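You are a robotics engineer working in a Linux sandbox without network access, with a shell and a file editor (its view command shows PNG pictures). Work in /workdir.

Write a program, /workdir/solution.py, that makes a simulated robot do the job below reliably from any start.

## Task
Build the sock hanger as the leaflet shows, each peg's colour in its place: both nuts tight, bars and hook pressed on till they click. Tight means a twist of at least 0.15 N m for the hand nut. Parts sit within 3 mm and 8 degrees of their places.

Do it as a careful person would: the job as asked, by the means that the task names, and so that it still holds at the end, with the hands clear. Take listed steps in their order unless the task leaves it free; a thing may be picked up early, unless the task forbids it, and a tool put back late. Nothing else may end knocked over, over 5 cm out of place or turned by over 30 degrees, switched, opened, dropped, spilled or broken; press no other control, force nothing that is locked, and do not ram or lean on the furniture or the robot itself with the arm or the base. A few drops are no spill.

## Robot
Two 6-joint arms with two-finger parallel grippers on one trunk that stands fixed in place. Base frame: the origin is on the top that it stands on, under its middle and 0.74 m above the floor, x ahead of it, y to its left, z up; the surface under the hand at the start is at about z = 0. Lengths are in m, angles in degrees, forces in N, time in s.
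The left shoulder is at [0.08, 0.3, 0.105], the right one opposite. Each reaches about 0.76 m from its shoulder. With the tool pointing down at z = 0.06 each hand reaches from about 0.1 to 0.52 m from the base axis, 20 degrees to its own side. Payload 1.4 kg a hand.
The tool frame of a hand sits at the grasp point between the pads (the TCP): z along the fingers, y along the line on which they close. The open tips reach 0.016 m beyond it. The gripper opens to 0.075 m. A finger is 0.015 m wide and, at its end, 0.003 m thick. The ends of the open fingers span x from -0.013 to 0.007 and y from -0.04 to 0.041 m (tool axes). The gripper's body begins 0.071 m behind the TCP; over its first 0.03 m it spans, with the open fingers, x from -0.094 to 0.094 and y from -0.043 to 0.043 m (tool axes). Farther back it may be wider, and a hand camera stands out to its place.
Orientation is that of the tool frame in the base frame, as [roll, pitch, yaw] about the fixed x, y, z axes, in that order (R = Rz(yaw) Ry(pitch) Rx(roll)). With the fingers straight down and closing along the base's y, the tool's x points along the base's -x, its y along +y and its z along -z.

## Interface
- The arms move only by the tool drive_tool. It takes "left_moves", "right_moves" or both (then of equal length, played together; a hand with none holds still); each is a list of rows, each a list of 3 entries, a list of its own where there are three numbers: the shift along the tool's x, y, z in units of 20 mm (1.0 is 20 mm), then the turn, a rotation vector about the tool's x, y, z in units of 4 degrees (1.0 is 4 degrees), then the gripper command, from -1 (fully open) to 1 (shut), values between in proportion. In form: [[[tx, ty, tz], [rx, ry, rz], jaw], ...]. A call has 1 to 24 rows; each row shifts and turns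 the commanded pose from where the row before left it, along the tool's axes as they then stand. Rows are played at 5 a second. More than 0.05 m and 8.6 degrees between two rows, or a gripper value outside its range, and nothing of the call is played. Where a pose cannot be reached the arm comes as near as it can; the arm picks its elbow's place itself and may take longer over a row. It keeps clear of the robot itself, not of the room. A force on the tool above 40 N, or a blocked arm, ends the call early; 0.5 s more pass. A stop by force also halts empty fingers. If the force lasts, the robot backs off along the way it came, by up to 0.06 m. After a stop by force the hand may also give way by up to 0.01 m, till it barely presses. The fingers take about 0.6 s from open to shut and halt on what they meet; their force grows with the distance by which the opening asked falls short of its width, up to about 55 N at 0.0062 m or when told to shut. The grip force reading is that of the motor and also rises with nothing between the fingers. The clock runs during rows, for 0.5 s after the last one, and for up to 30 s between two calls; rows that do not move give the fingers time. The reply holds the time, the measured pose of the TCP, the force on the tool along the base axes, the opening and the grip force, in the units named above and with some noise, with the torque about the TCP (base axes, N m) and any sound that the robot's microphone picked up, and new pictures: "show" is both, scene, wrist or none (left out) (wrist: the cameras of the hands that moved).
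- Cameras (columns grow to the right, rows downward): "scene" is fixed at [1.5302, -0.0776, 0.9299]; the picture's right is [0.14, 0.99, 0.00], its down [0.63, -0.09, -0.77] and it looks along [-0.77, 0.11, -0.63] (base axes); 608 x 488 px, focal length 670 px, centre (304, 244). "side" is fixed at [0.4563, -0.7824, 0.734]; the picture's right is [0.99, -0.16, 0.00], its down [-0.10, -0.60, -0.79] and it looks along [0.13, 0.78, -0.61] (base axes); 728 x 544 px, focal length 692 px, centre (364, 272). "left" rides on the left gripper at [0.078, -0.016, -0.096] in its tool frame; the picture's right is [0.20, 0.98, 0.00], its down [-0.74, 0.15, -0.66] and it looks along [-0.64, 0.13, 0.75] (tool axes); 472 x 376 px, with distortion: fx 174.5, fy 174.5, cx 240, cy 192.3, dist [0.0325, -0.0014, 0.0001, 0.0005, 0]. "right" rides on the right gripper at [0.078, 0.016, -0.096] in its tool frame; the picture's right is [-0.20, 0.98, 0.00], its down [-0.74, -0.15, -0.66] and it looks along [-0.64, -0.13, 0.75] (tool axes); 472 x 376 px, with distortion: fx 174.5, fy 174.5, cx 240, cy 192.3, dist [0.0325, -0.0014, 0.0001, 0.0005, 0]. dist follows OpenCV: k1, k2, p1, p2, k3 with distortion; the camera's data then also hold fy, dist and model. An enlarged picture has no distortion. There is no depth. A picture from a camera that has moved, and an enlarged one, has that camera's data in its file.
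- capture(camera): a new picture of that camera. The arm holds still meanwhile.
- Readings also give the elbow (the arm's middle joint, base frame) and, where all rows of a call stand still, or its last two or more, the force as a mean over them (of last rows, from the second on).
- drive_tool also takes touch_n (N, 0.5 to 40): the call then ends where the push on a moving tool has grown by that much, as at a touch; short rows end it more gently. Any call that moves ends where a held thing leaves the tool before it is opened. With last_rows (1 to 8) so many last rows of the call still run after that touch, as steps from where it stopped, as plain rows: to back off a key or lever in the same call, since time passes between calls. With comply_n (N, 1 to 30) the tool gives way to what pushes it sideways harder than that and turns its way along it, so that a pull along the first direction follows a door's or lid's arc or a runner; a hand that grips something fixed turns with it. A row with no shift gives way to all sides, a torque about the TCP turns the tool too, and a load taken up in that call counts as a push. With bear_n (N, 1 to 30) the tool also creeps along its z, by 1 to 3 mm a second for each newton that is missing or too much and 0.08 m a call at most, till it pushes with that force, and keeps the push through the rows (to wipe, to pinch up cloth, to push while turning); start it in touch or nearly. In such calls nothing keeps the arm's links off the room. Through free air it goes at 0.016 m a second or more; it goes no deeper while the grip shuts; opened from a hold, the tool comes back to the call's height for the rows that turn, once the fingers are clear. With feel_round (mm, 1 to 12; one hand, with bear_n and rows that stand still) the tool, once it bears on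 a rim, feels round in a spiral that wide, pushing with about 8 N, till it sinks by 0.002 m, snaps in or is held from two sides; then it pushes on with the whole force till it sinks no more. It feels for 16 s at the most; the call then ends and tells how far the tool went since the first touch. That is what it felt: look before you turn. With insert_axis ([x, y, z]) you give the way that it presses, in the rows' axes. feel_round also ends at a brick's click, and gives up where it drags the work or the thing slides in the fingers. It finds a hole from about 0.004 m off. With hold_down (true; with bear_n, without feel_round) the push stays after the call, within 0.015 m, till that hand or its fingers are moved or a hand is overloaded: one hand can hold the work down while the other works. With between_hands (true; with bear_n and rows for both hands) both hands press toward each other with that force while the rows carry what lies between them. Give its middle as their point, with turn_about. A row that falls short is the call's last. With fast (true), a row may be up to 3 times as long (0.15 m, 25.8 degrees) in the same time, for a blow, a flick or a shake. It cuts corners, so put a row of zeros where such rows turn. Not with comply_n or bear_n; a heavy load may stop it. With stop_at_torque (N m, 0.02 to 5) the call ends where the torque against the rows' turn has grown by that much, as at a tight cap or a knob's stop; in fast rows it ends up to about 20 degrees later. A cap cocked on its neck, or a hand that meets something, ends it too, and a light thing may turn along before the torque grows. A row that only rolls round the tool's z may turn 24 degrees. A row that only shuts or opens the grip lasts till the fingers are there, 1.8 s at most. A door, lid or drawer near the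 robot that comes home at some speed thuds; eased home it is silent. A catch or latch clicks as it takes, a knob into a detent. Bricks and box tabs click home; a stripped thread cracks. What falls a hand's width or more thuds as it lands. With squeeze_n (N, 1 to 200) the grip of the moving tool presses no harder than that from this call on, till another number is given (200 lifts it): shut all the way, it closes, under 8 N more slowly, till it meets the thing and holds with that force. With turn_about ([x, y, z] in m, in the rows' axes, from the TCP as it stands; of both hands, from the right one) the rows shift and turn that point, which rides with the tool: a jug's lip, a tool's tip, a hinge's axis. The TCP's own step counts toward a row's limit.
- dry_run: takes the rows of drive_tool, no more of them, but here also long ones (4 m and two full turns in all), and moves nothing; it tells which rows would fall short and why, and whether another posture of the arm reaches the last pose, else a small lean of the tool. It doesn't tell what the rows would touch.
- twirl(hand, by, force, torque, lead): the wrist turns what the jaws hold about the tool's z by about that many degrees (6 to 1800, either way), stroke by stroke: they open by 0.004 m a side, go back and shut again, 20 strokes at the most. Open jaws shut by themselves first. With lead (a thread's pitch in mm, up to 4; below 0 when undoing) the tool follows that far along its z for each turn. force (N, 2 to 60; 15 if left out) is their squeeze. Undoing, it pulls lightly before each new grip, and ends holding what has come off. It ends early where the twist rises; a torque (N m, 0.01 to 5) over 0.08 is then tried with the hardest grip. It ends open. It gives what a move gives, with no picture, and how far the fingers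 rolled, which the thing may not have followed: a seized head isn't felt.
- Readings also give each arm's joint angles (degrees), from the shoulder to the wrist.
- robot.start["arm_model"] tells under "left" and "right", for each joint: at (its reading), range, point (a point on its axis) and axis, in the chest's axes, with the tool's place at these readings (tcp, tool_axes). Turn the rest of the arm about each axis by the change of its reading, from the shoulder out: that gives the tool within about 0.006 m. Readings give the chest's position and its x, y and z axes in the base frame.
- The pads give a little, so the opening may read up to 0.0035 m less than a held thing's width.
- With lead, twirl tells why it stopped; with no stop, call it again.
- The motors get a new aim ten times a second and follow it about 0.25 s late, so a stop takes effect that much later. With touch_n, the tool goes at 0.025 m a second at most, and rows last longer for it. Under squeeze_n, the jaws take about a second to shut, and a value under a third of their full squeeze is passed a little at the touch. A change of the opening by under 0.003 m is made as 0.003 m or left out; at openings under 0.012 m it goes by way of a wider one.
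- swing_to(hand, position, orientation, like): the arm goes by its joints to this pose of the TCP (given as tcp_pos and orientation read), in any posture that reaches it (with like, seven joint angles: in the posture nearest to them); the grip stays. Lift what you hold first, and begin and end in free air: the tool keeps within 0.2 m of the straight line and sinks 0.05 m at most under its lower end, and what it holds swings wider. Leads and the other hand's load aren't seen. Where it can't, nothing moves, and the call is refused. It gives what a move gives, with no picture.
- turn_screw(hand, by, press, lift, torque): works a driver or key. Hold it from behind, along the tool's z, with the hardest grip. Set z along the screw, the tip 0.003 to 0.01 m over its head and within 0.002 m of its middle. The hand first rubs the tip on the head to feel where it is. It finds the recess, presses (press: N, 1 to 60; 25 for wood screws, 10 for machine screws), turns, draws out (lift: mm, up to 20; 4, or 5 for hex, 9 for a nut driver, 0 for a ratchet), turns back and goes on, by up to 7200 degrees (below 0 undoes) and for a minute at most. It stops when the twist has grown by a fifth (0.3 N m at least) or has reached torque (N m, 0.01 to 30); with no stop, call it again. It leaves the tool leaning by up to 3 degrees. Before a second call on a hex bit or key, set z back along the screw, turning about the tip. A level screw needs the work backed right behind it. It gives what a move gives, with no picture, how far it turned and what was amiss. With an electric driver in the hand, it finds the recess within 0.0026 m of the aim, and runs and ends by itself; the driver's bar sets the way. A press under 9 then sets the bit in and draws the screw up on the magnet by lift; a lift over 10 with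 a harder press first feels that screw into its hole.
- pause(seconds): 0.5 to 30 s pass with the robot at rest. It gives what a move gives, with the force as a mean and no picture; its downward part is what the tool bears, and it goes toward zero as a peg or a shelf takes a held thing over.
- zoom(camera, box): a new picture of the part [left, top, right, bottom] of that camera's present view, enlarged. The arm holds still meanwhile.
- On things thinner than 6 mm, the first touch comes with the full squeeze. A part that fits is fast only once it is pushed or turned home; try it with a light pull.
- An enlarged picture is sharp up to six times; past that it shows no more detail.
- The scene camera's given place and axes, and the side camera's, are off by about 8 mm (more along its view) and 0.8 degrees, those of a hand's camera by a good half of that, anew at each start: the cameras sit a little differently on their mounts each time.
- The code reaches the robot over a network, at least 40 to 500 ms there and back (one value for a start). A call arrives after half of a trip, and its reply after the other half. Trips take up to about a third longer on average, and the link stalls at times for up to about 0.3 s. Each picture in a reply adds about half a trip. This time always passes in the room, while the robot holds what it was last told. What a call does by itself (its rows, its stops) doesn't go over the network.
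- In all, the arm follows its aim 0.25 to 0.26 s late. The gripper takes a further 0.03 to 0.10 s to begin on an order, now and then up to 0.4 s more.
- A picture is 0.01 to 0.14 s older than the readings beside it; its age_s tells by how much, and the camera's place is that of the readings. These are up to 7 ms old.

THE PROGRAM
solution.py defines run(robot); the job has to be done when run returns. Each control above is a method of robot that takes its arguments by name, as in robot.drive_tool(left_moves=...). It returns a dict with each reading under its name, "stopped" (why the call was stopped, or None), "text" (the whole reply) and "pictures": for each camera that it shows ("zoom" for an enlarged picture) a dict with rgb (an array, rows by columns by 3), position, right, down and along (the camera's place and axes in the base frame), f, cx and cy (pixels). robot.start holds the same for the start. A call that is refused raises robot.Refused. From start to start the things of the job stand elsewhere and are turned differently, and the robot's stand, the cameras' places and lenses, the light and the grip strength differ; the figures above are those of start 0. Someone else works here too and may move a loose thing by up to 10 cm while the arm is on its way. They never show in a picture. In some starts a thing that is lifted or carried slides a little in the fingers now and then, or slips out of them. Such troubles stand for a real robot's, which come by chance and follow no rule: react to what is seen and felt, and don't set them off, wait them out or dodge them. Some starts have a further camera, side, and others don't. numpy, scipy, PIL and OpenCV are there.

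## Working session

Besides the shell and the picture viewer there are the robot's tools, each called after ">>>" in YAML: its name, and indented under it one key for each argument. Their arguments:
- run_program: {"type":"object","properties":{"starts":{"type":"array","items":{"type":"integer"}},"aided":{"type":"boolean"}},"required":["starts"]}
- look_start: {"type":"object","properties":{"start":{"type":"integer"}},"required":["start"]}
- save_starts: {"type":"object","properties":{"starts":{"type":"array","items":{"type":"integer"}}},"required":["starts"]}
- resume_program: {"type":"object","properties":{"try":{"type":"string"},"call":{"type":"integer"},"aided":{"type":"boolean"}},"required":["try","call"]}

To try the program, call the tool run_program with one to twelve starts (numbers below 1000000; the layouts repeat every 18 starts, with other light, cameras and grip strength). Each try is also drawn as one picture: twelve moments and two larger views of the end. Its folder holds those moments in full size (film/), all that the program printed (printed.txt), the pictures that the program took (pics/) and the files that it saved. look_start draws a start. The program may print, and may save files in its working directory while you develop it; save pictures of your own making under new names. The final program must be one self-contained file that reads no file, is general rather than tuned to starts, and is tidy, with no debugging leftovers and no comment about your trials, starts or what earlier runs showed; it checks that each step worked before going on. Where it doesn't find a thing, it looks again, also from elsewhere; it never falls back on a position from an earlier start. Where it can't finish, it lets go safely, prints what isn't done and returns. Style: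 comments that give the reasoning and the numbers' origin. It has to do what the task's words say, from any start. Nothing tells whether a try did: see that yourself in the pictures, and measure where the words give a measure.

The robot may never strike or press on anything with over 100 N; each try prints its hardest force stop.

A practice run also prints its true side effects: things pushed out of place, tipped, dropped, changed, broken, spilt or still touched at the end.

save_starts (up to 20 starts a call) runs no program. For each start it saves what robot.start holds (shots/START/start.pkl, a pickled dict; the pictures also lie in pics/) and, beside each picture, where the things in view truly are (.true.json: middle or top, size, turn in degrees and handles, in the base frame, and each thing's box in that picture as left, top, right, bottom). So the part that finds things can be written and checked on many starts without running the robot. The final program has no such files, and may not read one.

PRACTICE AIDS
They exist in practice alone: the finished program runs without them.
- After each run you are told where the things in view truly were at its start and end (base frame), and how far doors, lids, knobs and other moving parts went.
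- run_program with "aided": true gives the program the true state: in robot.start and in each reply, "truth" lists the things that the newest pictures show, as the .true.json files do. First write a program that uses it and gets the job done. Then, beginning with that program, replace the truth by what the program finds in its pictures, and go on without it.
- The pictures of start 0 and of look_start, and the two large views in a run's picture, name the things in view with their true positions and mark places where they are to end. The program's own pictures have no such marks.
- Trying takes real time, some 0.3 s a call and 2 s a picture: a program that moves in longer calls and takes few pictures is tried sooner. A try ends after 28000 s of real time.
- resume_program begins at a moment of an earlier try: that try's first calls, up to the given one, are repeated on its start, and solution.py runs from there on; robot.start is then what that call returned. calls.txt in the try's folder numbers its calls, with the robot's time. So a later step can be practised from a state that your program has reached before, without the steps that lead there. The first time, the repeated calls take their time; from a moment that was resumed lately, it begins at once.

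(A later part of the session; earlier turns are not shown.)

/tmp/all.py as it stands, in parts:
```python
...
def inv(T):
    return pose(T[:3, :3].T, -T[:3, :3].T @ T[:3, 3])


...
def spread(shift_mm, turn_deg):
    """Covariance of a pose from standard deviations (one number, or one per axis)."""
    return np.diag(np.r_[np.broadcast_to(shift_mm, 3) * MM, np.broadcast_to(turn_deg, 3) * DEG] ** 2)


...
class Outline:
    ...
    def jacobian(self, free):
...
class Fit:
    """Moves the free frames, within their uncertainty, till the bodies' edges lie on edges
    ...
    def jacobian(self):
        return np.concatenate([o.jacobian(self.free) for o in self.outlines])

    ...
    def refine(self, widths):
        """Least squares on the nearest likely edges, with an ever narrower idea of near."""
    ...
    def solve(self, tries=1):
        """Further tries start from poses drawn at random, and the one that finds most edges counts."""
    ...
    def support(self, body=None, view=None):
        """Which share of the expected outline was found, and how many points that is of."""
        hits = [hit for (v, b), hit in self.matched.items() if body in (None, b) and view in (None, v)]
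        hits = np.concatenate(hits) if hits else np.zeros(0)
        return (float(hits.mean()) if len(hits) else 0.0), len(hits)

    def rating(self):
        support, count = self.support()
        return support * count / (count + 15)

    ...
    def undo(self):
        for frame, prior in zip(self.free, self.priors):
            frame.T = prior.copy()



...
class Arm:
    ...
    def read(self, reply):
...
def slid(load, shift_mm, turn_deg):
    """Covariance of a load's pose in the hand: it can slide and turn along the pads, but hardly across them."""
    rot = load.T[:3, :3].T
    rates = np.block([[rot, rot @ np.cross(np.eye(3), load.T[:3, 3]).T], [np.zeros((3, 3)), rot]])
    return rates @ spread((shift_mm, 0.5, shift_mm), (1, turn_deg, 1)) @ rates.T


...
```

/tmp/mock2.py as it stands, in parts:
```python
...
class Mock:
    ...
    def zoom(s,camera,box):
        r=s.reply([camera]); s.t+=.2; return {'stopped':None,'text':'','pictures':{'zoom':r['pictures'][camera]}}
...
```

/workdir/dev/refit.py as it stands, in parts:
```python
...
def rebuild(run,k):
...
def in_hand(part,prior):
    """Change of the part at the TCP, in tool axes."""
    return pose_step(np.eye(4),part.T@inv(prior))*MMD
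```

```bash
cd /workdir; export OMP_NUM_THREADS=1 OPENBLAS_NUM_THREADS=1; cat > solution.py <<'EOF'
def run(robot):
    robot.zoom(camera='scene',box=[20,300,200,444])
EOF
cat > /tmp/r4.py <<'EOF'
exec(open('/workdir/dev/refit.py').read())
Fit.solve=_solve
def insist(self,body,covs):
    view,results=self.views[0],[]
    for body.cov in covs:
        self.undo()
        fit=Fit(self.views,self.bodies,self.scene,self.free); fit.random=self.random
        fit.solve()
        J=np.concatenate([o.jacobian(self.free) for o in fit.outlines if (o.view,o.body)!=(view,body)])
        alone=Fit([view],[body],self.scene,self.free); alone.random=self.random
        alone.prior_info=fit.prior_info+0.1*J.T@J
        alone.prior_cov=np.linalg.inv(alone.prior_info)
        alone.solve(3)
        fit.refine((4,3,2.5,2)); fit.refine((2,1.5,1.2,1,1))
        results.append((alone.rating()*.5+fit.support(body)[0]+fit.rating(),alone.support(),fit.support(body,view),fit.support(body,self.views[1]),in_hand(body,p0)))
    return results
for run,ks in (('049_start19',(164,165,166)),('049_start29',(345,349)),('045_start0',(164,166,177,193)),('045_start7',(164,166)),('044_start13',(217,220,231)),('046_start18',(306,308)),('045_start17',(170,172)),('049_start482345',(158,))):
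  for k in ks:
    views,bodies,scene,free,part=rebuild(run,k); p0=part.T.copy(); part.cov=spread(1,1)
    fit=Fit(views,bodies,scene,free); wide=slid(part,5,9)+spread(1,1)
    res=insist(fit,part,[spread(1,1)]+4*[wide])
    print(run,k)
    for r in sorted(res,key=lambda r:-r[0]): print('    %s %.2f alone %.2f/%d hand %.2f/%d fixed %.2f/%d'%('N' if r is res[0] else ' ',r[0],*r[1],*r[2],*r[3]),r[4].round(1))
EOF
python3 /tmp/r4.py
```

```text
049_start19 164
      1.86 alone 0.56/16 hand 0.31/16 fixed 0.89/200 [-10.9   0.4   0.5   0.7   6.2   2.2]
      1.86 alone 0.56/16 hand 0.31/16 fixed 0.89/200 [-10.9   0.4   0.5   0.7   6.2   2.2]
      1.83 alone 0.44/16 hand 0.31/16 fixed 0.89/200 [-10.9   0.4   0.5   0.8   6.2   2.2]
      1.71 alone 0.53/19 hand 0.29/21 fixed 0.77/213 [-11.2   0.7   1.6  -0.8  10.7   1.5]
    N 1.71 alone 0.31/16 hand 0.33/18 fixed 0.82/185 [-3.4  2.8 -1.2  1.5  2.3  3.7]
049_start19 165
      1.91 alone 0.88/17 hand 0.82/17 fixed 0.81/190 [-8.7 -2.6  3.7 -0.2  1.1 -0. ]
      1.91 alone 0.88/17 hand 0.82/17 fixed 0.81/190 [-8.7 -2.6  3.7 -0.2  1.1 -0. ]
      1.91 alone 0.88/17 hand 0.82/17 fixed 0.81/190 [-8.7 -2.6  3.7 -0.2  1.1 -0. ]
      1.89 alone 0.78/18 hand 0.78/18 fixed 0.81/191 [-8.7 -2.6  3.7 -0.2  1.1 -0. ]
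    N 1.84 alone 0.39/18 hand 0.30/20 fixed 0.91/185 [-0.5  0.3  0.6 -0.5  1.7 -0.5]
049_start19 166
      1.91 alone 0.87/15 hand 0.47/15 fixed 0.87/183 [-7.1 -2.6  1.4  0.3 -0.6  0.2]
      1.90 alone 0.87/15 hand 0.47/15 fixed 0.87/183 [-7.1 -2.6  1.4  0.3 -0.6  0.2]
      1.89 alone 0.80/15 hand 0.47/15 fixed 0.87/183 [-7.1 -2.6  1.4  0.3 -0.6  0.2]
      1.89 alone 0.80/15 hand 0.47/15 fixed 0.87/183 [-7.1 -2.6  1.4  0.3 -0.6  0.2]
    N 1.86 alone 0.20/15 hand 0.20/15 fixed 0.99/180 [ 0.5  0.6 -0.6  0.   0.1 -0.3]
049_start29 345
      1.95 alone 0.78/27 hand 0.72/32 fixed 0.85/206 [-8.8  0.6 -0.4  0.9  7.4 -1.9]
      1.93 alone 0.76/21 hand 0.71/24 fixed 0.85/199 [-8.7 -0.  -1.1  0.4  0.9 -2.5]
      1.85 alone 0.57/23 hand 0.48/23 fixed 0.85/205 [-0.  -1.2  2.2  0.8 10.6 -1.7]
      1.84 alone 0.57/23 hand 0.48/23 fixed 0.85/205 [-0.  -1.3  2.2  0.8 10.6 -1.7]
    N 1.76 alone 0.42/26 hand 0.48/25 fixed 0.81/200 [ 0.1 -1.3  1.4  0.1  0.2 -2.4]
049_start29 349
      2.01 alone 0.88/32 hand 0.85/33 fixed 0.92/205 [-7.5  1.6 -0.7 -0.1  2.9  0.4]
      1.96 alone 0.86/28 hand 0.81/32 fixed 0.91/207 [-7.6  1.9 -0.6 -0.7  2.9  0. ]
      1.95 alone 0.92/24 hand 0.79/38 fixed 0.91/207 [-7.5  1.8 -0.7 -0.   2.9  0.4]
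      1.95 alone 0.85/26 hand 0.78/32 fixed 0.92/205 [-7.5  1.8 -0.7 -0.7  2.9 -0. ]
    N 1.80 alone 0.54/24 hand 0.39/28 fixed 0.88/197 [-3.6  1.1 -2.1 -0.1  1.5  0.2]
045_start0 164
      1.81 alone 0.79/24 hand 0.70/23 fixed 0.71/125 [-9.4  0.2 -2.  -0.4  8.4  1.6]
      1.81 alone 0.79/24 hand 0.70/23 fixed 0.71/126 [-9.4  0.2 -2.  -0.4  8.4  1.6]
      1.81 alone 0.79/24 hand 0.70/23 fixed 0.71/126 [-9.4  0.2 -2.  -0.4  8.4  1.6]
      1.80 alone 0.79/24 hand 0.70/23 fixed 0.70/125 [-9.4  0.2 -2.  -0.4  8.4  1.6]
    N 0.85 alone 0.11/27 hand 0.11/28 fixed 0.12/146 [ 3.6  3.3  4.7  1.3 -2.5 -0.5]
045_start0 166
      1.95 alone 0.48/23 hand 0.39/23 fixed 0.95/176 [ 0.6 -2.7 -8.5 -2.7  4.2 -2.2]
      1.93 alone 0.53/17 hand 0.47/17 fixed 0.90/178 [-0.5 -2.7 -6.7 -1.9  3.  -1.7]
      1.87 alone 0.47/17 hand 0.53/17 fixed 0.87/180 [-1.1 -2.6 -5.6 -1.4  2.3 -1.4]
      1.84 alone 0.53/17 hand 0.47/17 fixed 0.83/180 [-1.8 -2.6 -4.3 -0.9  1.5 -1. ]
    N 1.64 alone 0.06/17 hand 0.06/18 fixed 0.82/176 [ 0.1 -0.3 -1.6 -0.2  0.2 -0.4]
045_start0 177
      1.89 alone 0.75/20 hand 0.75/20 fixed 0.88/173 [-7.5 -5.9 -5.6 -2.2  2.3 -0.4]
      1.81 alone 0.57/21 hand 0.48/21 fixed 0.88/177 [-7.4 -5.4 -5.5 -3.   2.2 -0.7]
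      1.76 alone 0.43/21 hand 0.48/21 fixed 0.88/177 [-7.4 -5.2 -5.5 -2.9  2.2 -0.7]
      1.68 alone 0.26/19 hand 0.33/21 fixed 0.89/175 [-2.8 -2.3 -5.  -1.7  0.8 -0.1]
    N 1.65 alone 0.19/16 hand 0.28/18 fixed 0.86/170 [-2.9 -2.6 -3.1 -1.2  0.6 -0.1]
045_start0 193
      1.86 alone 0.65/23 hand 0.59/22 fixed 0.87/173 [-6.1 -4.  -4.9 -1.4  1.8 -0.3]
      1.84 alone 0.62/21 hand 0.52/21 fixed 0.86/176 [-6.  -4.1 -4.9 -1.4  1.7 -0.3]
      1.80 alone 0.56/25 hand 0.46/26 fixed 0.86/177 [-5.9 -2.8 -5.1 -2.   1.7 -0.6]
      1.79 alone 0.52/27 hand 0.46/26 fixed 0.86/177 [-5.9 -2.8 -5.  -2.   1.7 -0.6]
    N 1.76 alone 0.59/17 hand 0.56/18 fixed 0.80/166 [ 0.4  0.8 -0.5 -0.1 -0.7  0.2]
045_start7 164
      1.91 alone 0.80/20 hand 0.65/20 fixed 0.85/179 [-1.5  1.3  1.2 -1.   1.7 -0.8]
      1.90 alone 0.80/20 hand 0.57/23 fixed 0.86/179 [-1.5  1.4  1.2 -1.   1.7 -0.8]
      1.87 alone 0.71/21 hand 0.54/24 fixed 0.84/179 [-1.6  1.5  1.3 -0.9  1.7 -0.7]
      1.85 alone 0.68/19 hand 0.62/21 fixed 0.82/179 [-0.7  1.7  0.8  0.4 -0.  -0.3]
    N 1.84 alone 0.62/21 hand 0.57/21 fixed 0.82/180 [-0.4  1.7  0.5  0.4 -0.1 -0.3]
045_start7 166
      2.01 alone 0.67/18 hand 0.35/17 fixed 0.91/180 [-0.  -0.4 -0.6 -1.6  1.9 -0.2]
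      2.00 alone 0.61/18 hand 0.29/17 fixed 0.91/180 [-0.  -0.6 -0.6 -1.6  1.9 -0.3]
      1.99 alone 0.56/18 hand 0.35/17 fixed 0.91/180 [ 0.  -0.7 -0.7 -1.7  1.9 -0.3]
      1.98 alone 0.56/18 hand 0.29/17 fixed 0.91/180 [ 0.1 -0.7 -0.7 -1.7  1.9 -0.3]
    N 1.97 alone 0.53/17 hand 0.42/19 fixed 0.91/177 [-0.5 -1.6  0.1 -1.8  1.6 -0.5]
044_start13 217
      2.17 alone 0.98/41 hand 0.90/40 fixed 0.92/186 [-5.   0.6 -2.7  0.3  4.7  1.3]
    N 2.13 alone 0.94/35 hand 0.80/20 fixed 0.89/180 [-4.6  0.  -2.8  1.1  3.4  1.8]
      2.13 alone 0.93/30 hand 0.90/40 fixed 0.92/186 [-5.   0.6 -2.7  0.3  4.7  1.3]
      2.08 alone 0.92/24 hand 0.68/22 fixed 0.91/186 [-4.7  0.  -3.1  0.   4.7  1.3]
      2.01 alone 0.81/21 hand 0.62/21 fixed 0.90/186 [-4.7 -0.  -3.   0.   4.7  1.2]
044_start13 220
      2.06 alone 0.76/17 hand 0.75/16 fixed 0.95/175 [-5.1 -4.7 -4.3 -1.2  1.4 -0.6]
      2.03 alone 0.57/21 hand 0.88/16 fixed 0.95/174 [-5.2 -3.5 -4.2 -1.4  1.3 -0.9]
      2.02 alone 0.57/21 hand 0.55/22 fixed 0.98/173 [-4.4 -4.4 -5.  -2.   2.4 -1.1]
    N 1.86 alone 0.09/11 hand 0.09/11 fixed 0.97/175 [-1.9 -1.5 -2.1 -0.6  0.3 -0.3]
      1.85 alone 0.25/12 hand 0.17/12 fixed 0.93/173 [-1.5 -1.4 -2.8 -0.5  0.2 -0.3]
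044_start13 231
    N 2.16 alone 0.83/18 hand 0.67/18 fixed 0.99/172 [-3.8 -3.3 -3.2 -1.6  1.4 -0.9]
      2.14 alone 0.81/16 hand 0.68/19 fixed 0.99/167 [-2.9 -3.4 -4.5 -1.8  0.7 -0.9]
      2.11 alone 0.81/16 hand 0.76/17 fixed 0.97/172 [-2.4 -2.3 -5.1 -1.4  0.8 -0.6]
      2.10 alone 0.76/17 hand 0.76/17 fixed 0.96/173 [-2.8 -2.4 -4.6 -1.3  0.8 -0.6]
      2.07 alone 0.65/17 hand 0.76/17 fixed 0.96/174 [-3.  -2.4 -4.4 -1.5  0.8 -0.6]
046_start18 306
      2.04 alone 0.91/35 hand 0.80/20 fixed 0.86/211 [-9.7  0.2 -3.1  0.   8.2  1.2]
      1.97 alone 0.85/20 hand 0.80/20 fixed 0.86/211 [-9.8  0.2 -3.1  0.   8.2  1.2]
      1.97 alone 0.85/20 hand 0.80/20 fixed 0.86/211 [-9.8  0.2 -3.1  0.   8.2  1.2]
      1.97 alone 0.85/20 hand 0.80/20 fixed 0.86/211 [-9.8  0.2 -3.1  0.   8.2  1.2]
    N 1.00 alone 0.41/22 hand 0.42/24 fixed 0.13/172 [ 3.9  2.7  3.3  0.5 -1.8 -0.1]
046_start18 308
      1.93 alone 0.41/17 hand 0.25/16 fixed 0.96/192 [-3.3 -3.3 -3.9 -3.1  4.3 -2. ]
      1.92 alone 0.35/17 hand 0.47/17 fixed 0.95/193 [-3.9 -3.5 -3.3 -2.6  3.8 -1.8]
      1.90 alone 0.35/17 hand 0.35/17 fixed 0.95/193 [-3.7 -3.3 -3.4 -2.6  3.8 -1.8]
      1.90 alone 0.35/17 hand 0.35/17 fixed 0.95/193 [-3.4 -3.1 -3.4 -2.7  3.8 -1.8]
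    N 1.89 alone 0.31/16 hand 0.41/17 fixed 0.94/195 [-4.8 -3.5 -2.1 -1.9  2.8 -1.3]
045_start17 170
      2.17 alone 1.00/35 hand 0.69/35 fixed 0.96/175 [ 0.1 -1.6 -0.5 -0.5 -1.3 -0.7]
      2.11 alone 1.00/18 hand 0.62/16 fixed 0.95/171 [-0.4 -0.9  0.2  0.4 -2.1 -0. ]
      2.10 alone 1.00/18 hand 0.63/19 fixed 0.96/178 [ 0.2 -1.  -0.5 -0.4 -1.2 -0.4]
      2.02 alone 0.85/13 hand 0.38/21 fixed 0.99/168 [ 0.6 -0.5 -1.5  2.1 -0.6 -5.1]
    N 1.99 alone 0.53/17 hand 0.54/13 fixed 0.96/172 [ 0.1 -0.9 -0.3 -0.6 -0.9 -0.4]
045_start17 172
      2.05 alone 0.65/20 hand 0.58/19 fixed 0.96/167 [ 3.4  1.3 -3.3 -0.6  0.3  0.1]
      2.03 alone 0.72/18 hand 0.32/19 fixed 0.97/172 [ 0.4  1.5 -0.6 -0.3  0.8 -0.2]
      2.03 alone 0.71/17 hand 0.33/18 fixed 0.97/172 [ 0.4  1.4 -0.6 -0.4  0.8 -0.2]
      2.02 alone 0.79/14 hand 0.53/19 fixed 0.94/176 [-1.1  4.   1.5 -0.4  0.8  0.3]
    N 1.98 alone 0.52/23 hand 0.36/22 fixed 0.97/177 [ 0.3 -0.4 -0.5 -0.9  0.5 -0.7]
049_start482345 158
      2.19 alone 0.97/37 hand 0.76/37 fixed 0.97/223 [-9.5  0.3  2.4 -0.3  7.1  1.5]
      2.16 alone 1.00/18 hand 0.95/37 fixed 0.97/221 [-9.3  0.4  2.3 -0.5  7.4  1.3]
      2.16 alone 1.00/18 hand 0.95/37 fixed 0.97/221 [-9.3  0.4  2.3 -0.5  7.4  1.3]
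      2.16 alone 1.00/18 hand 0.95/37 fixed 0.97/221 [-9.3  0.4  2.3 -0.5  7.4  1.3]
    N 1.15 alone 0.64/22 hand 0.64/22 fixed 0.19/208 [ 0.4  0.2  0.3  0.3 -1.6  0.3]
```

>>> resume_program:
  try: "049_start19"
  call: 193

```text
start 19: the program ran to its end; ended at 238 s after 1 calls; force stops 0; side effects: pa bar1 is still touched; picture: runs/053_start19/film.png
truly, at the start (base frame, m): hanging peg middle [0.387, 0.187, 0.055], turned 135.0 degrees; hanging peg middle [0.29, 0.089, 0.055], turned 135.0 degrees; hanging peg middle [0.324, 0.185, 0.055], turned 135.0 degrees; hanging peg middle [0.42, 0.219, 0.055], turned 135.0 degrees; hanging peg middle [0.322, 0.122, 0.055], turned 135.0 degrees; hanging peg middle [0.356, 0.218, 0.055], turned 135.0 degrees; hanging peg middle [0.259, 0.12, 0.055], turned 135.0 degrees; hanging peg middle [0.355, 0.154, 0.055], turned 135.0 degrees; hanging peg middle [0.389, 0.25, 0.055], turned 135.0 degrees; hanging peg middle [0.291, 0.153, 0.055], turned 135.0 degrees; hanger post middle [0.318, 0.269, 0.038], turned -135.0 degrees; cross bar middle [0.761, -0.252, 0.027], turned 135.0 degrees; cross bar middle [0.732, -0.223, 0.027], turned 135.0 degrees; cross bar middle [0.703, -0.194, 0.027], turned 135.0 degrees; cross bar middle [0.674, -0.165, 0.027], turned 135.0 degrees; hand nut middle [0.608, 0.042, 0.019], turned 135.0 degrees
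truly, at the end (base frame, m): hanging peg middle [0.388, 0.186, 0.054], turned 135.0 degrees; hanging peg middle [0.29, 0.089, 0.054], turned 134.0 degrees; hanging peg middle [0.324, 0.185, 0.054], turned 135.0 degrees; hanging peg middle [0.421, 0.219, 0.054], turned 135.0 degrees; hanging peg middle [0.323, 0.121, 0.054], turned 134.0 degrees; hanging peg middle [0.357, 0.217, 0.054], turned 135.0 degrees; hanging peg middle [0.259, 0.12, 0.054], turned 134.0 degrees; hanging peg middle [0.355, 0.154, 0.054], turned 135.0 degrees; hanging peg middle [0.39, 0.25, 0.054], turned 135.0 degrees; hanging peg middle [0.292, 0.152, 0.054], turned 134.0 degrees; hanger post middle [0.318, 0.269, 0.037], turned -135.0 degrees; cross bar middle [0.784, -0.274, 0.021], turned 114.0 degrees; cross bar middle [0.573, -0.063, 0.096], turned 135.0 degrees; cross bar middle [0.46, 0.05, 0.096], turned 135.0 degrees; cross bar middle [0.421, 0.089, 0.096], turned 136.0 degrees; hand nut middle [0.608, 0.042, 0.019], turned 135.0 degrees
```

```bash
cd /workdir; cp /tmp/solution_049.py solution.py 2>/dev/null || dev/build.sh dev/e32.py; wc -l solution.py; diff -rq src dev/src_049; cat dev/build.sh; cat dev/e32.py; cat dev/ed.py
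```

```text
2905 solution.py
#!/bin/bash
# build.sh [experiment.py [checkpoint.pkl]]
cd /workdir
if [ -n "$1" ]; then cat src/*.py dev/hooks.py "$1" > solution.py; else cat src/*.py > solution.py; fi
if [ -n "$2" ]; then echo "CHECKPOINT='$(base64 -w0 $2)'" >> solution.py; fi
def main(rb):
    c=Job(rb); rb.cell=c
    try: stages(c)
    except Exception:
        say(traceback.format_exc()[-500:]); checkpoint(c,'fail'); c.give_up()
run=guarded(main,1)
class Ed:
    def __init__(s,p): s.p='/workdir/'+p; s.s=open(s.p).read()
    def rep(s,a,b,n=1):
        assert s.s.count(a)==n,(a,s.s.count(a)); s.s=s.s.replace(a,b); return s
    def between(s,a,b,new):
        assert s.s.count(a)==1,(a,s.s.count(a)); i=s.s.index(a); j=s.s.index(b,i+1) if b else len(s.s); s.s=s.s[:i]+new+s.s[j:]; return s
    def save(s): open(s.p,'w').write(s.s)
```

```bash
cd /workdir; ls src dev; wc -l src/*
```

```text
dev:
aims.py
an17.py
an5.py
ba.pkl
ba.py
ba0.py
ba2.pkl
ba2.py
bias.py
build.sh
calib.py
calls.py
drift.py
drops.py
e10.py
e11.py
e12.py
e13.py
e14.py
e15.py
e16.py
e17.py
e18.py
e19.py
e2.py
e20.py
e21.py
e22.py
e23.py
e24.py
e25.py
e26.py
e27.py
e28.py
e29.py
e3.py
e30.py
e31.py
e32.py
e4.py
e5.py
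e6.py
e7.py
e8.py
e9.py
ed.py
env.py
explib.py
feas.py
fing.pkl
fing0.py
fing1.py
gapstat.py
gba.py
held.py
hooks.py
jlog.py
kin0.py
leaf.py
leaf2.py
leaf3.py
leaf4.py
leaf5.py
leaflets.pkl
lg.py
mock.py
model.py
montage.py
off.py
ov.py
pecks.py
pk.sh
post1.py
post2.py
post3.py
pp.py
reads.py
refit.py
replay.py
right.py
sim.py
snaps.py
src_038
src_039
src_041
src_042
src_043
src_044
src_045
src_046
src_049
strokes.py
sv.py
t1.py
t10.py
t11.py
t12.py
t2.py
t3.py
t4.py
t5.py
t6.py
t7.py
t8.py
t9.py
tight.py
tr.sh
tri.py
tv.sh
xlib.py
zm.py

src:
10_math.py
20_shape.py
30_vision.py
40_kinematics.py
50_things.py
60_arm.py
70_cell.py
75_finding.py
80_handling.py
85_job.py
   102 src/10_math.py
   137 src/20_shape.py
   316 src/30_vision.py
    98 src/40_kinematics.py
   132 src/50_things.py
   317 src/60_arm.py
   224 src/70_cell.py
   508 src/75_finding.py
   639 src/80_handling.py
   292 src/85_job.py
  2765 total
```

```bash
cd /workdir; cat src/70_cell.py
```

```text
# ---------------------------------------------------------------- the workplace

def cube(middle, half):
    return np.asarray(middle) + np.array(list(np.ndindex(2, 2, 2))) * 2 * np.asarray(half) - half


def spaced(path, step):
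    """The same path of joints in even steps."""
    done = np.r_[0, np.cumsum(np.linalg.norm(np.diff(path, axis=0) * (1, 1, 1, 0.6, 0.6, 0.4), axis=1) + 1e-9)]
    marks = np.linspace(0, done[-1], int(done[-1] / step) + 3)
    return np.transpose([np.interp(marks, done, column) for column in path.T])


def relaxed(path, faults):
    """Bends a path, like a taut string, away from where it has faults (Gauss-Newton)."""
    for turn in range(26):
        path = spaced(path, max(5 - 0.17 * turn, 2.2 - 0.02 * turn) * DEG)
        trials = path[1:-1, None] + 0.002 * np.eye(7, 6, -1)
        miss = faults(trials.reshape(-1, 6)).reshape(len(trials), 7, -1) + 4 * MM
        if turn > 15 and miss.max() < 2.5 * MM:
            break
        weight = (miss[:, :1] > 0) / np.sqrt(1 + np.sum(miss[:, :1] > 0, 2, keepdims=True))
        rates = (miss[:, 1:] - miss[:, :1]) / 0.002 * weight
        bend = np.diff(np.eye(len(path)), 2, axis=0)
        tension = 0.002 * np.kron(bend.T @ bend + 0.01 * np.eye(len(path)), np.eye(6))[6:-6, 6:-6]
        pull = (rates @ (miss[:, :1] * weight).transpose(0, 2, 1)).ravel() + 0.002 * (bend.T @ bend @ path)[1:-1].ravel()
        step = np.linalg.solve(block_diag(*(rates @ rates.transpose(0, 2, 1))) + tension + 0.001 * np.eye(len(pull)), pull)
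        path[1:-1] -= np.clip(step, -5 * DEG, 5 * DEG).reshape(-1, 6)
    return path


class Cell:
    """All that is known of the workplace, with the means to look at it and to move in it."""

    # Postures in which an arm is well out of the other one's way.
    HOME = {'left': np.array([-6, -25, 75, 76, 0, 0]) * DEG, 'right': np.array([-45, 20, 55, 80, 0, 0]) * DEG}

    def __init__(self, robot):
        self.robot, pictures = robot, robot.start['pictures']
        self.arms = [Arm(robot, side) for side in ('left', 'right')]
        self.fixed = [Camera(name, pictures[name], Frame(camera_pose(pictures[name]), spread((8, 8, 14), 0.8)))
                      for name in ('scene', 'side') if name in pictures]
        self.stand = [Frame(np.eye(4), shape=TRUNK_SHAPE, name='trunk')] + [arm.foot for arm in self.arms]
        self.things, self.random = [], np.random.default_rng(0)
        self.missed = []  # things that are being looked for, and may yet be where they were

    def add(self, name, T, parent=ROOM):
        self.things.append(Frame(T, None, parent, SHAPES[name], name))
        return self.things[-1]

    def other(self, arm):
        return self.arms[arm is self.arms[0]]

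    def kit(self):
        return [thing for thing in self.things if thing.name != 'leaflet']

    def scene(self):
        return self.things + self.stand + [body for arm in self.arms for body in arm.bodies()]

    # --- looking

    def snap(self, camera, points=None):
        """An enlarged picture of the region that holds these points (the whole view if left out)."""
        arm = next((arm for arm in self.arms if arm.camera is camera), None)
        if arm and crook(arm.q) < 40 * DEG:
            self.robot.pause(seconds=0.8)  # an outstretched arm quivers after a move
        box = [0, 0, *map(int, camera.size)] if points is None else camera.box_round(points)
        picture = self.robot.zoom(camera=camera.name, box=box)['pictures']['zoom']
        if arm:
            q = arm.kin.joints(camera_pose(picture) @ inv(arm.told_mount))
            arm.set_joints(q if np.all(np.abs(q - arm.q) < 2 * DEG) else arm.q)
        return View(picture, camera.frame)

    def refit_tray(self):
        """The tray slides a little under side loads, and more if something catches on it."""
        region = apply(self.tray.T, cube((0, 0, 0.06), (0.3, 0.12, 0.06)))
        views = [self.snap(camera, region) for camera in self.fixed]
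        for doubt, tries in ((4, 1), (15, 4), (40, 6)):
            self.tray.cov = standing(doubt, doubt / 4)
            fit = Fit(views, self.kit(), self.scene(), [self.tray]).solve(tries)
            say('tray', pose_step(fit.priors[0], self.tray.T) * MMD)
            if fit.agrees():
                return
            fit.undo()

    def fit(self, shots, free, bodies, attempts=4):
        """Takes pictures (each shot is a camera and a region), and fits the `free` frames to them, and with
        these the cameras and hands concerned. If the views don't bear that out, it waits till all is still
        and tries harder with new ones, then looks whether the tray has slid, then doubts the hands."""
        views = [self.snap(*shot) for shot in shots]
        eyes = [view.eye for view in views]
        arms = {arm: arm.cov for arm in self.arms if any(arm.hand in frame.chain() for frame in eyes + bodies)}
        free = [arm.hand for arm in arms] + [camera.frame for camera in self.fixed if camera.frame in eyes] + free
        unsure = any(np.trace(arm.hand.cov[:3, :3]) > (8 * MM) ** 2 for arm in arms)
        for attempt in range(attempts if arms else 2):
            if attempt == 1:
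                self.robot.pause(seconds=1.5)
                views = [self.snap(*shot) for shot in shots]
            if attempt == 2:
                self.refit_tray()
            if attempt == 3:
                views = views + [self.snap(arm.camera) for arm in arms if arm.camera.frame in eyes]
                for arm in arms:
                    arm.trust(arm.cov + arm.first_cov)
            fit = Fit(views, bodies, self.scene(), free).solve(5 if attempt or unsure else 1)
            if fit.agrees():
                return fit
            fit.undo()
        for arm, cov in arms.items():
            arm.trust(cov)
        return fit

    def keep(self, fit, body=None, least=0.4):
        """Undoes a fit that is not borne out or doesn't show the body. Else the hands and the fixed cameras
        are calibrated by it, though not beyond some tenths of a millimetre, as the shapes have their faults."""
        if not (fit.agrees() and fit.shows(body, least)):
            fit.undo()
            return False
        for arm in self.arms:
            if arm.hand in fit.free:
                info = np.linalg.inv(fit.cov_of(arm.hand) + spread(0.25, 0.1)) + 0.02 * np.linalg.inv(arm.hand.cov)
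                arm.learn_place(fit.priors[fit.free.index(arm.hand)], np.linalg.inv(info))
        for camera in self.fixed:
            if camera.frame in fit.free:
                camera.frame.cov = fit.cov_of(camera.frame) + spread((0.3, 0.3, 1), 0.02)
        return True

    def find_mount(self, arm):
        """The fingers, open and nearly shut, show where the camera truly sits on the hand."""
        for opening in (FULL_OPENING, 0.02):
            arm.set_jaws(opening)
            tips = np.concatenate([apply(finger.world(), cube((-0.02, 0, -0.012), (0.032, 0.014, 0.034))) for finger in arm.fingers])
            fit = Fit([self.snap(arm.camera, tips)], arm.fingers, self.scene(), [arm.camera.frame]).solve()
            if fit.support()[0] < 0.4:
                fit.undo()
                return False
            arm.camera.frame.cov = fit.cov + spread(0.4, 0.1)
        return True

    # --- moving

    def gaps(self, arm, joints, opening, ignore=(), load=None, reach=0.03):
        """The gap from each point of an arm and its load to all else, for a batch of true joints."""
        tools, links = arm.layout(joints)
        skin = arm.skin(opening)
        if load is not None:
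            skin = np.r_[skin, apply(load.T, SKINS[load.name])]
        points = skin @ tools[:, :3, :3].transpose(0, 2, 1) + tools[:, None, :3, 3]
        shoulder, upper = links[:, :1], unit(links[:, 3:4] - links[:, :1])
        along = np.clip(np.sum((points - shoulder) * upper, 2, keepdims=True), 0, UPPER_ARM)
        own = np.linalg.norm(points - shoulder - along * upper, axis=2) - LINK_RADIUS - 8 * MM
        of_skin = np.minimum(np.minimum(points[..., 2], own), reach)
        of_links = np.full(links.shape[:2], reach + LINK_RADIUS)
        low, high = points.min(1), points.max(1)
        for body in self.scene() + self.missed:
            if body in ignore or body is arm.load or body in arm.bodies():
                continue
            T = body.world()
            corners = apply(T, cube(body.shape.middle, (body.shape.high - body.shape.low) / 2))
            near = np.nonzero(np.all((high > corners.min(0) - reach) & (low < corners.max(0) + reach), 1))[0]
            if len(near):
                of_skin[near] = np.minimum(of_skin[near], body.shape.gap(apply(inv(T), points[near]), reach))
            if body is not arm.foot and corners[:, 2].max() > 0.135:
                of_links = np.minimum(of_links, body.shape.gap(apply(inv(T), links), reach + LINK_RADIUS))
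        if load is not None and load.shape.radius > 0.15:  # it moves with the arm, so it may come 1 cm nearer to it
            T = tools @ load.T
            of_links = np.minimum(of_links, load.shape.gap((links - T[:, None, :3, 3]) @ T[:, :3, :3], reach + LINK_RADIUS) + 0.01)
        return np.c_[of_skin, of_links - LINK_RADIUS]

    def route(self, arm, goal, opening, room, lean=math.pi):
        """A path of true joints that keeps `room` from things (near its ends, what these have)
        and leans the hand by no more than `lean`; None if none is found."""
        start = arm.joints()
        ends = np.array([start, goal])
        had, tips = self.gaps(arm, ends, opening, load=arm.load, reach=room), arm.kin.tool(ends)
        least, play = np.minimum(had.min(0) - MM, 4 * MM), min(4 * DEG, *arm.kin.margin(ends))

        def faults(joints):
            """By how much each demand is missed, in metres or, for angles, as an arc of 0.2 m."""
            tools = arm.kin.tool(joints)
            away = np.linalg.norm(tools[:, None, :3, 3] - tips[:, :3, 3], axis=2)
            need = np.minimum(room, (had.min(1) - 4 * MM + 0.12 * away).min(1))
            leaning = np.arccos(np.clip((tools[:, :3, :3] @ tips[0, 2, :3])[:, 2], -1, 1))
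            return np.c_[np.maximum(need[:, None], least) - self.gaps(arm, joints, opening, load=arm.load, reach=room + 6 * MM),
                         0.2 * (leaning - lean), 0.2 * (play - 2 * DEG - arm.kin.margin(joints))]

        # Drawing the shoulder back raises the hand from any posture.
        arches = [np.array([start, start - back, goal - back, goal]) for back in np.outer((0, 6, 12, 22), np.eye(6)[1] * DEG)]
        for k, arch in enumerate(arches + arches[::-1]):
            path = spaced(arch if k < len(arches) else relaxed(arch, faults), 1.5 * DEG)
            if all(faults(path[i::5]).max() < max(MM, (k - 3) * max(1.2 * MM, 0.13 * had.min())) for i in range(min(5, len(path)))):
                return path
        return None

    def draw_back(self, arm):
        """Draws a load out from under things, level and toward the wrist, if that way is free."""
        T = shift(*-0.06 * unit((arm.hand.T[:3, 2] + 0.3 * (arm.hand.T[:3, 3] - arm.kin.base)) * (1, 1, 0))) @ arm.hand.T
        path = arm.line(arm.hand.T, T)
        free = arm.load is not None and arm.kin.margin(path).min() > 0 and self.gaps(arm, path[1:], arm.width, load=arm.load).min() > MM
        if free:
            arm.slide(T, 0.4)
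        return free

    def travel(self, arm, T, opening=None, pace=1.0, room=0.018, lean=math.pi):
        goal = arm.joints(T) if np.ndim(T) == 2 else T
        if arm.kin.margin(goal) < -3 * DEG:
            raise Trouble(f'out of the {arm.side} arm\'s reach')
        for attempt in range(4):
            path = self.route(arm, goal, max(arm.width, opening or 0), room, lean)
            if path is not None:
                break
            if attempt == 3 or not self.draw_back(arm):
                raise Trouble(f'no free way for the {arm.side} arm')
        if opening is not None:
            arm.jaw = 1 - 2 * opening / FULL_OPENING
        reply = arm.follow(path, pace)
        if reply['stopped']:
            raise Trouble(f'the {arm.side} arm was stopped: {reply["stopped"]}')

    def rest(self, arm):
        if np.abs(arm.joints() - self.HOME[arm.side]).max() > 3 * DEG:
            self.travel(arm, self.HOME[arm.side])
```

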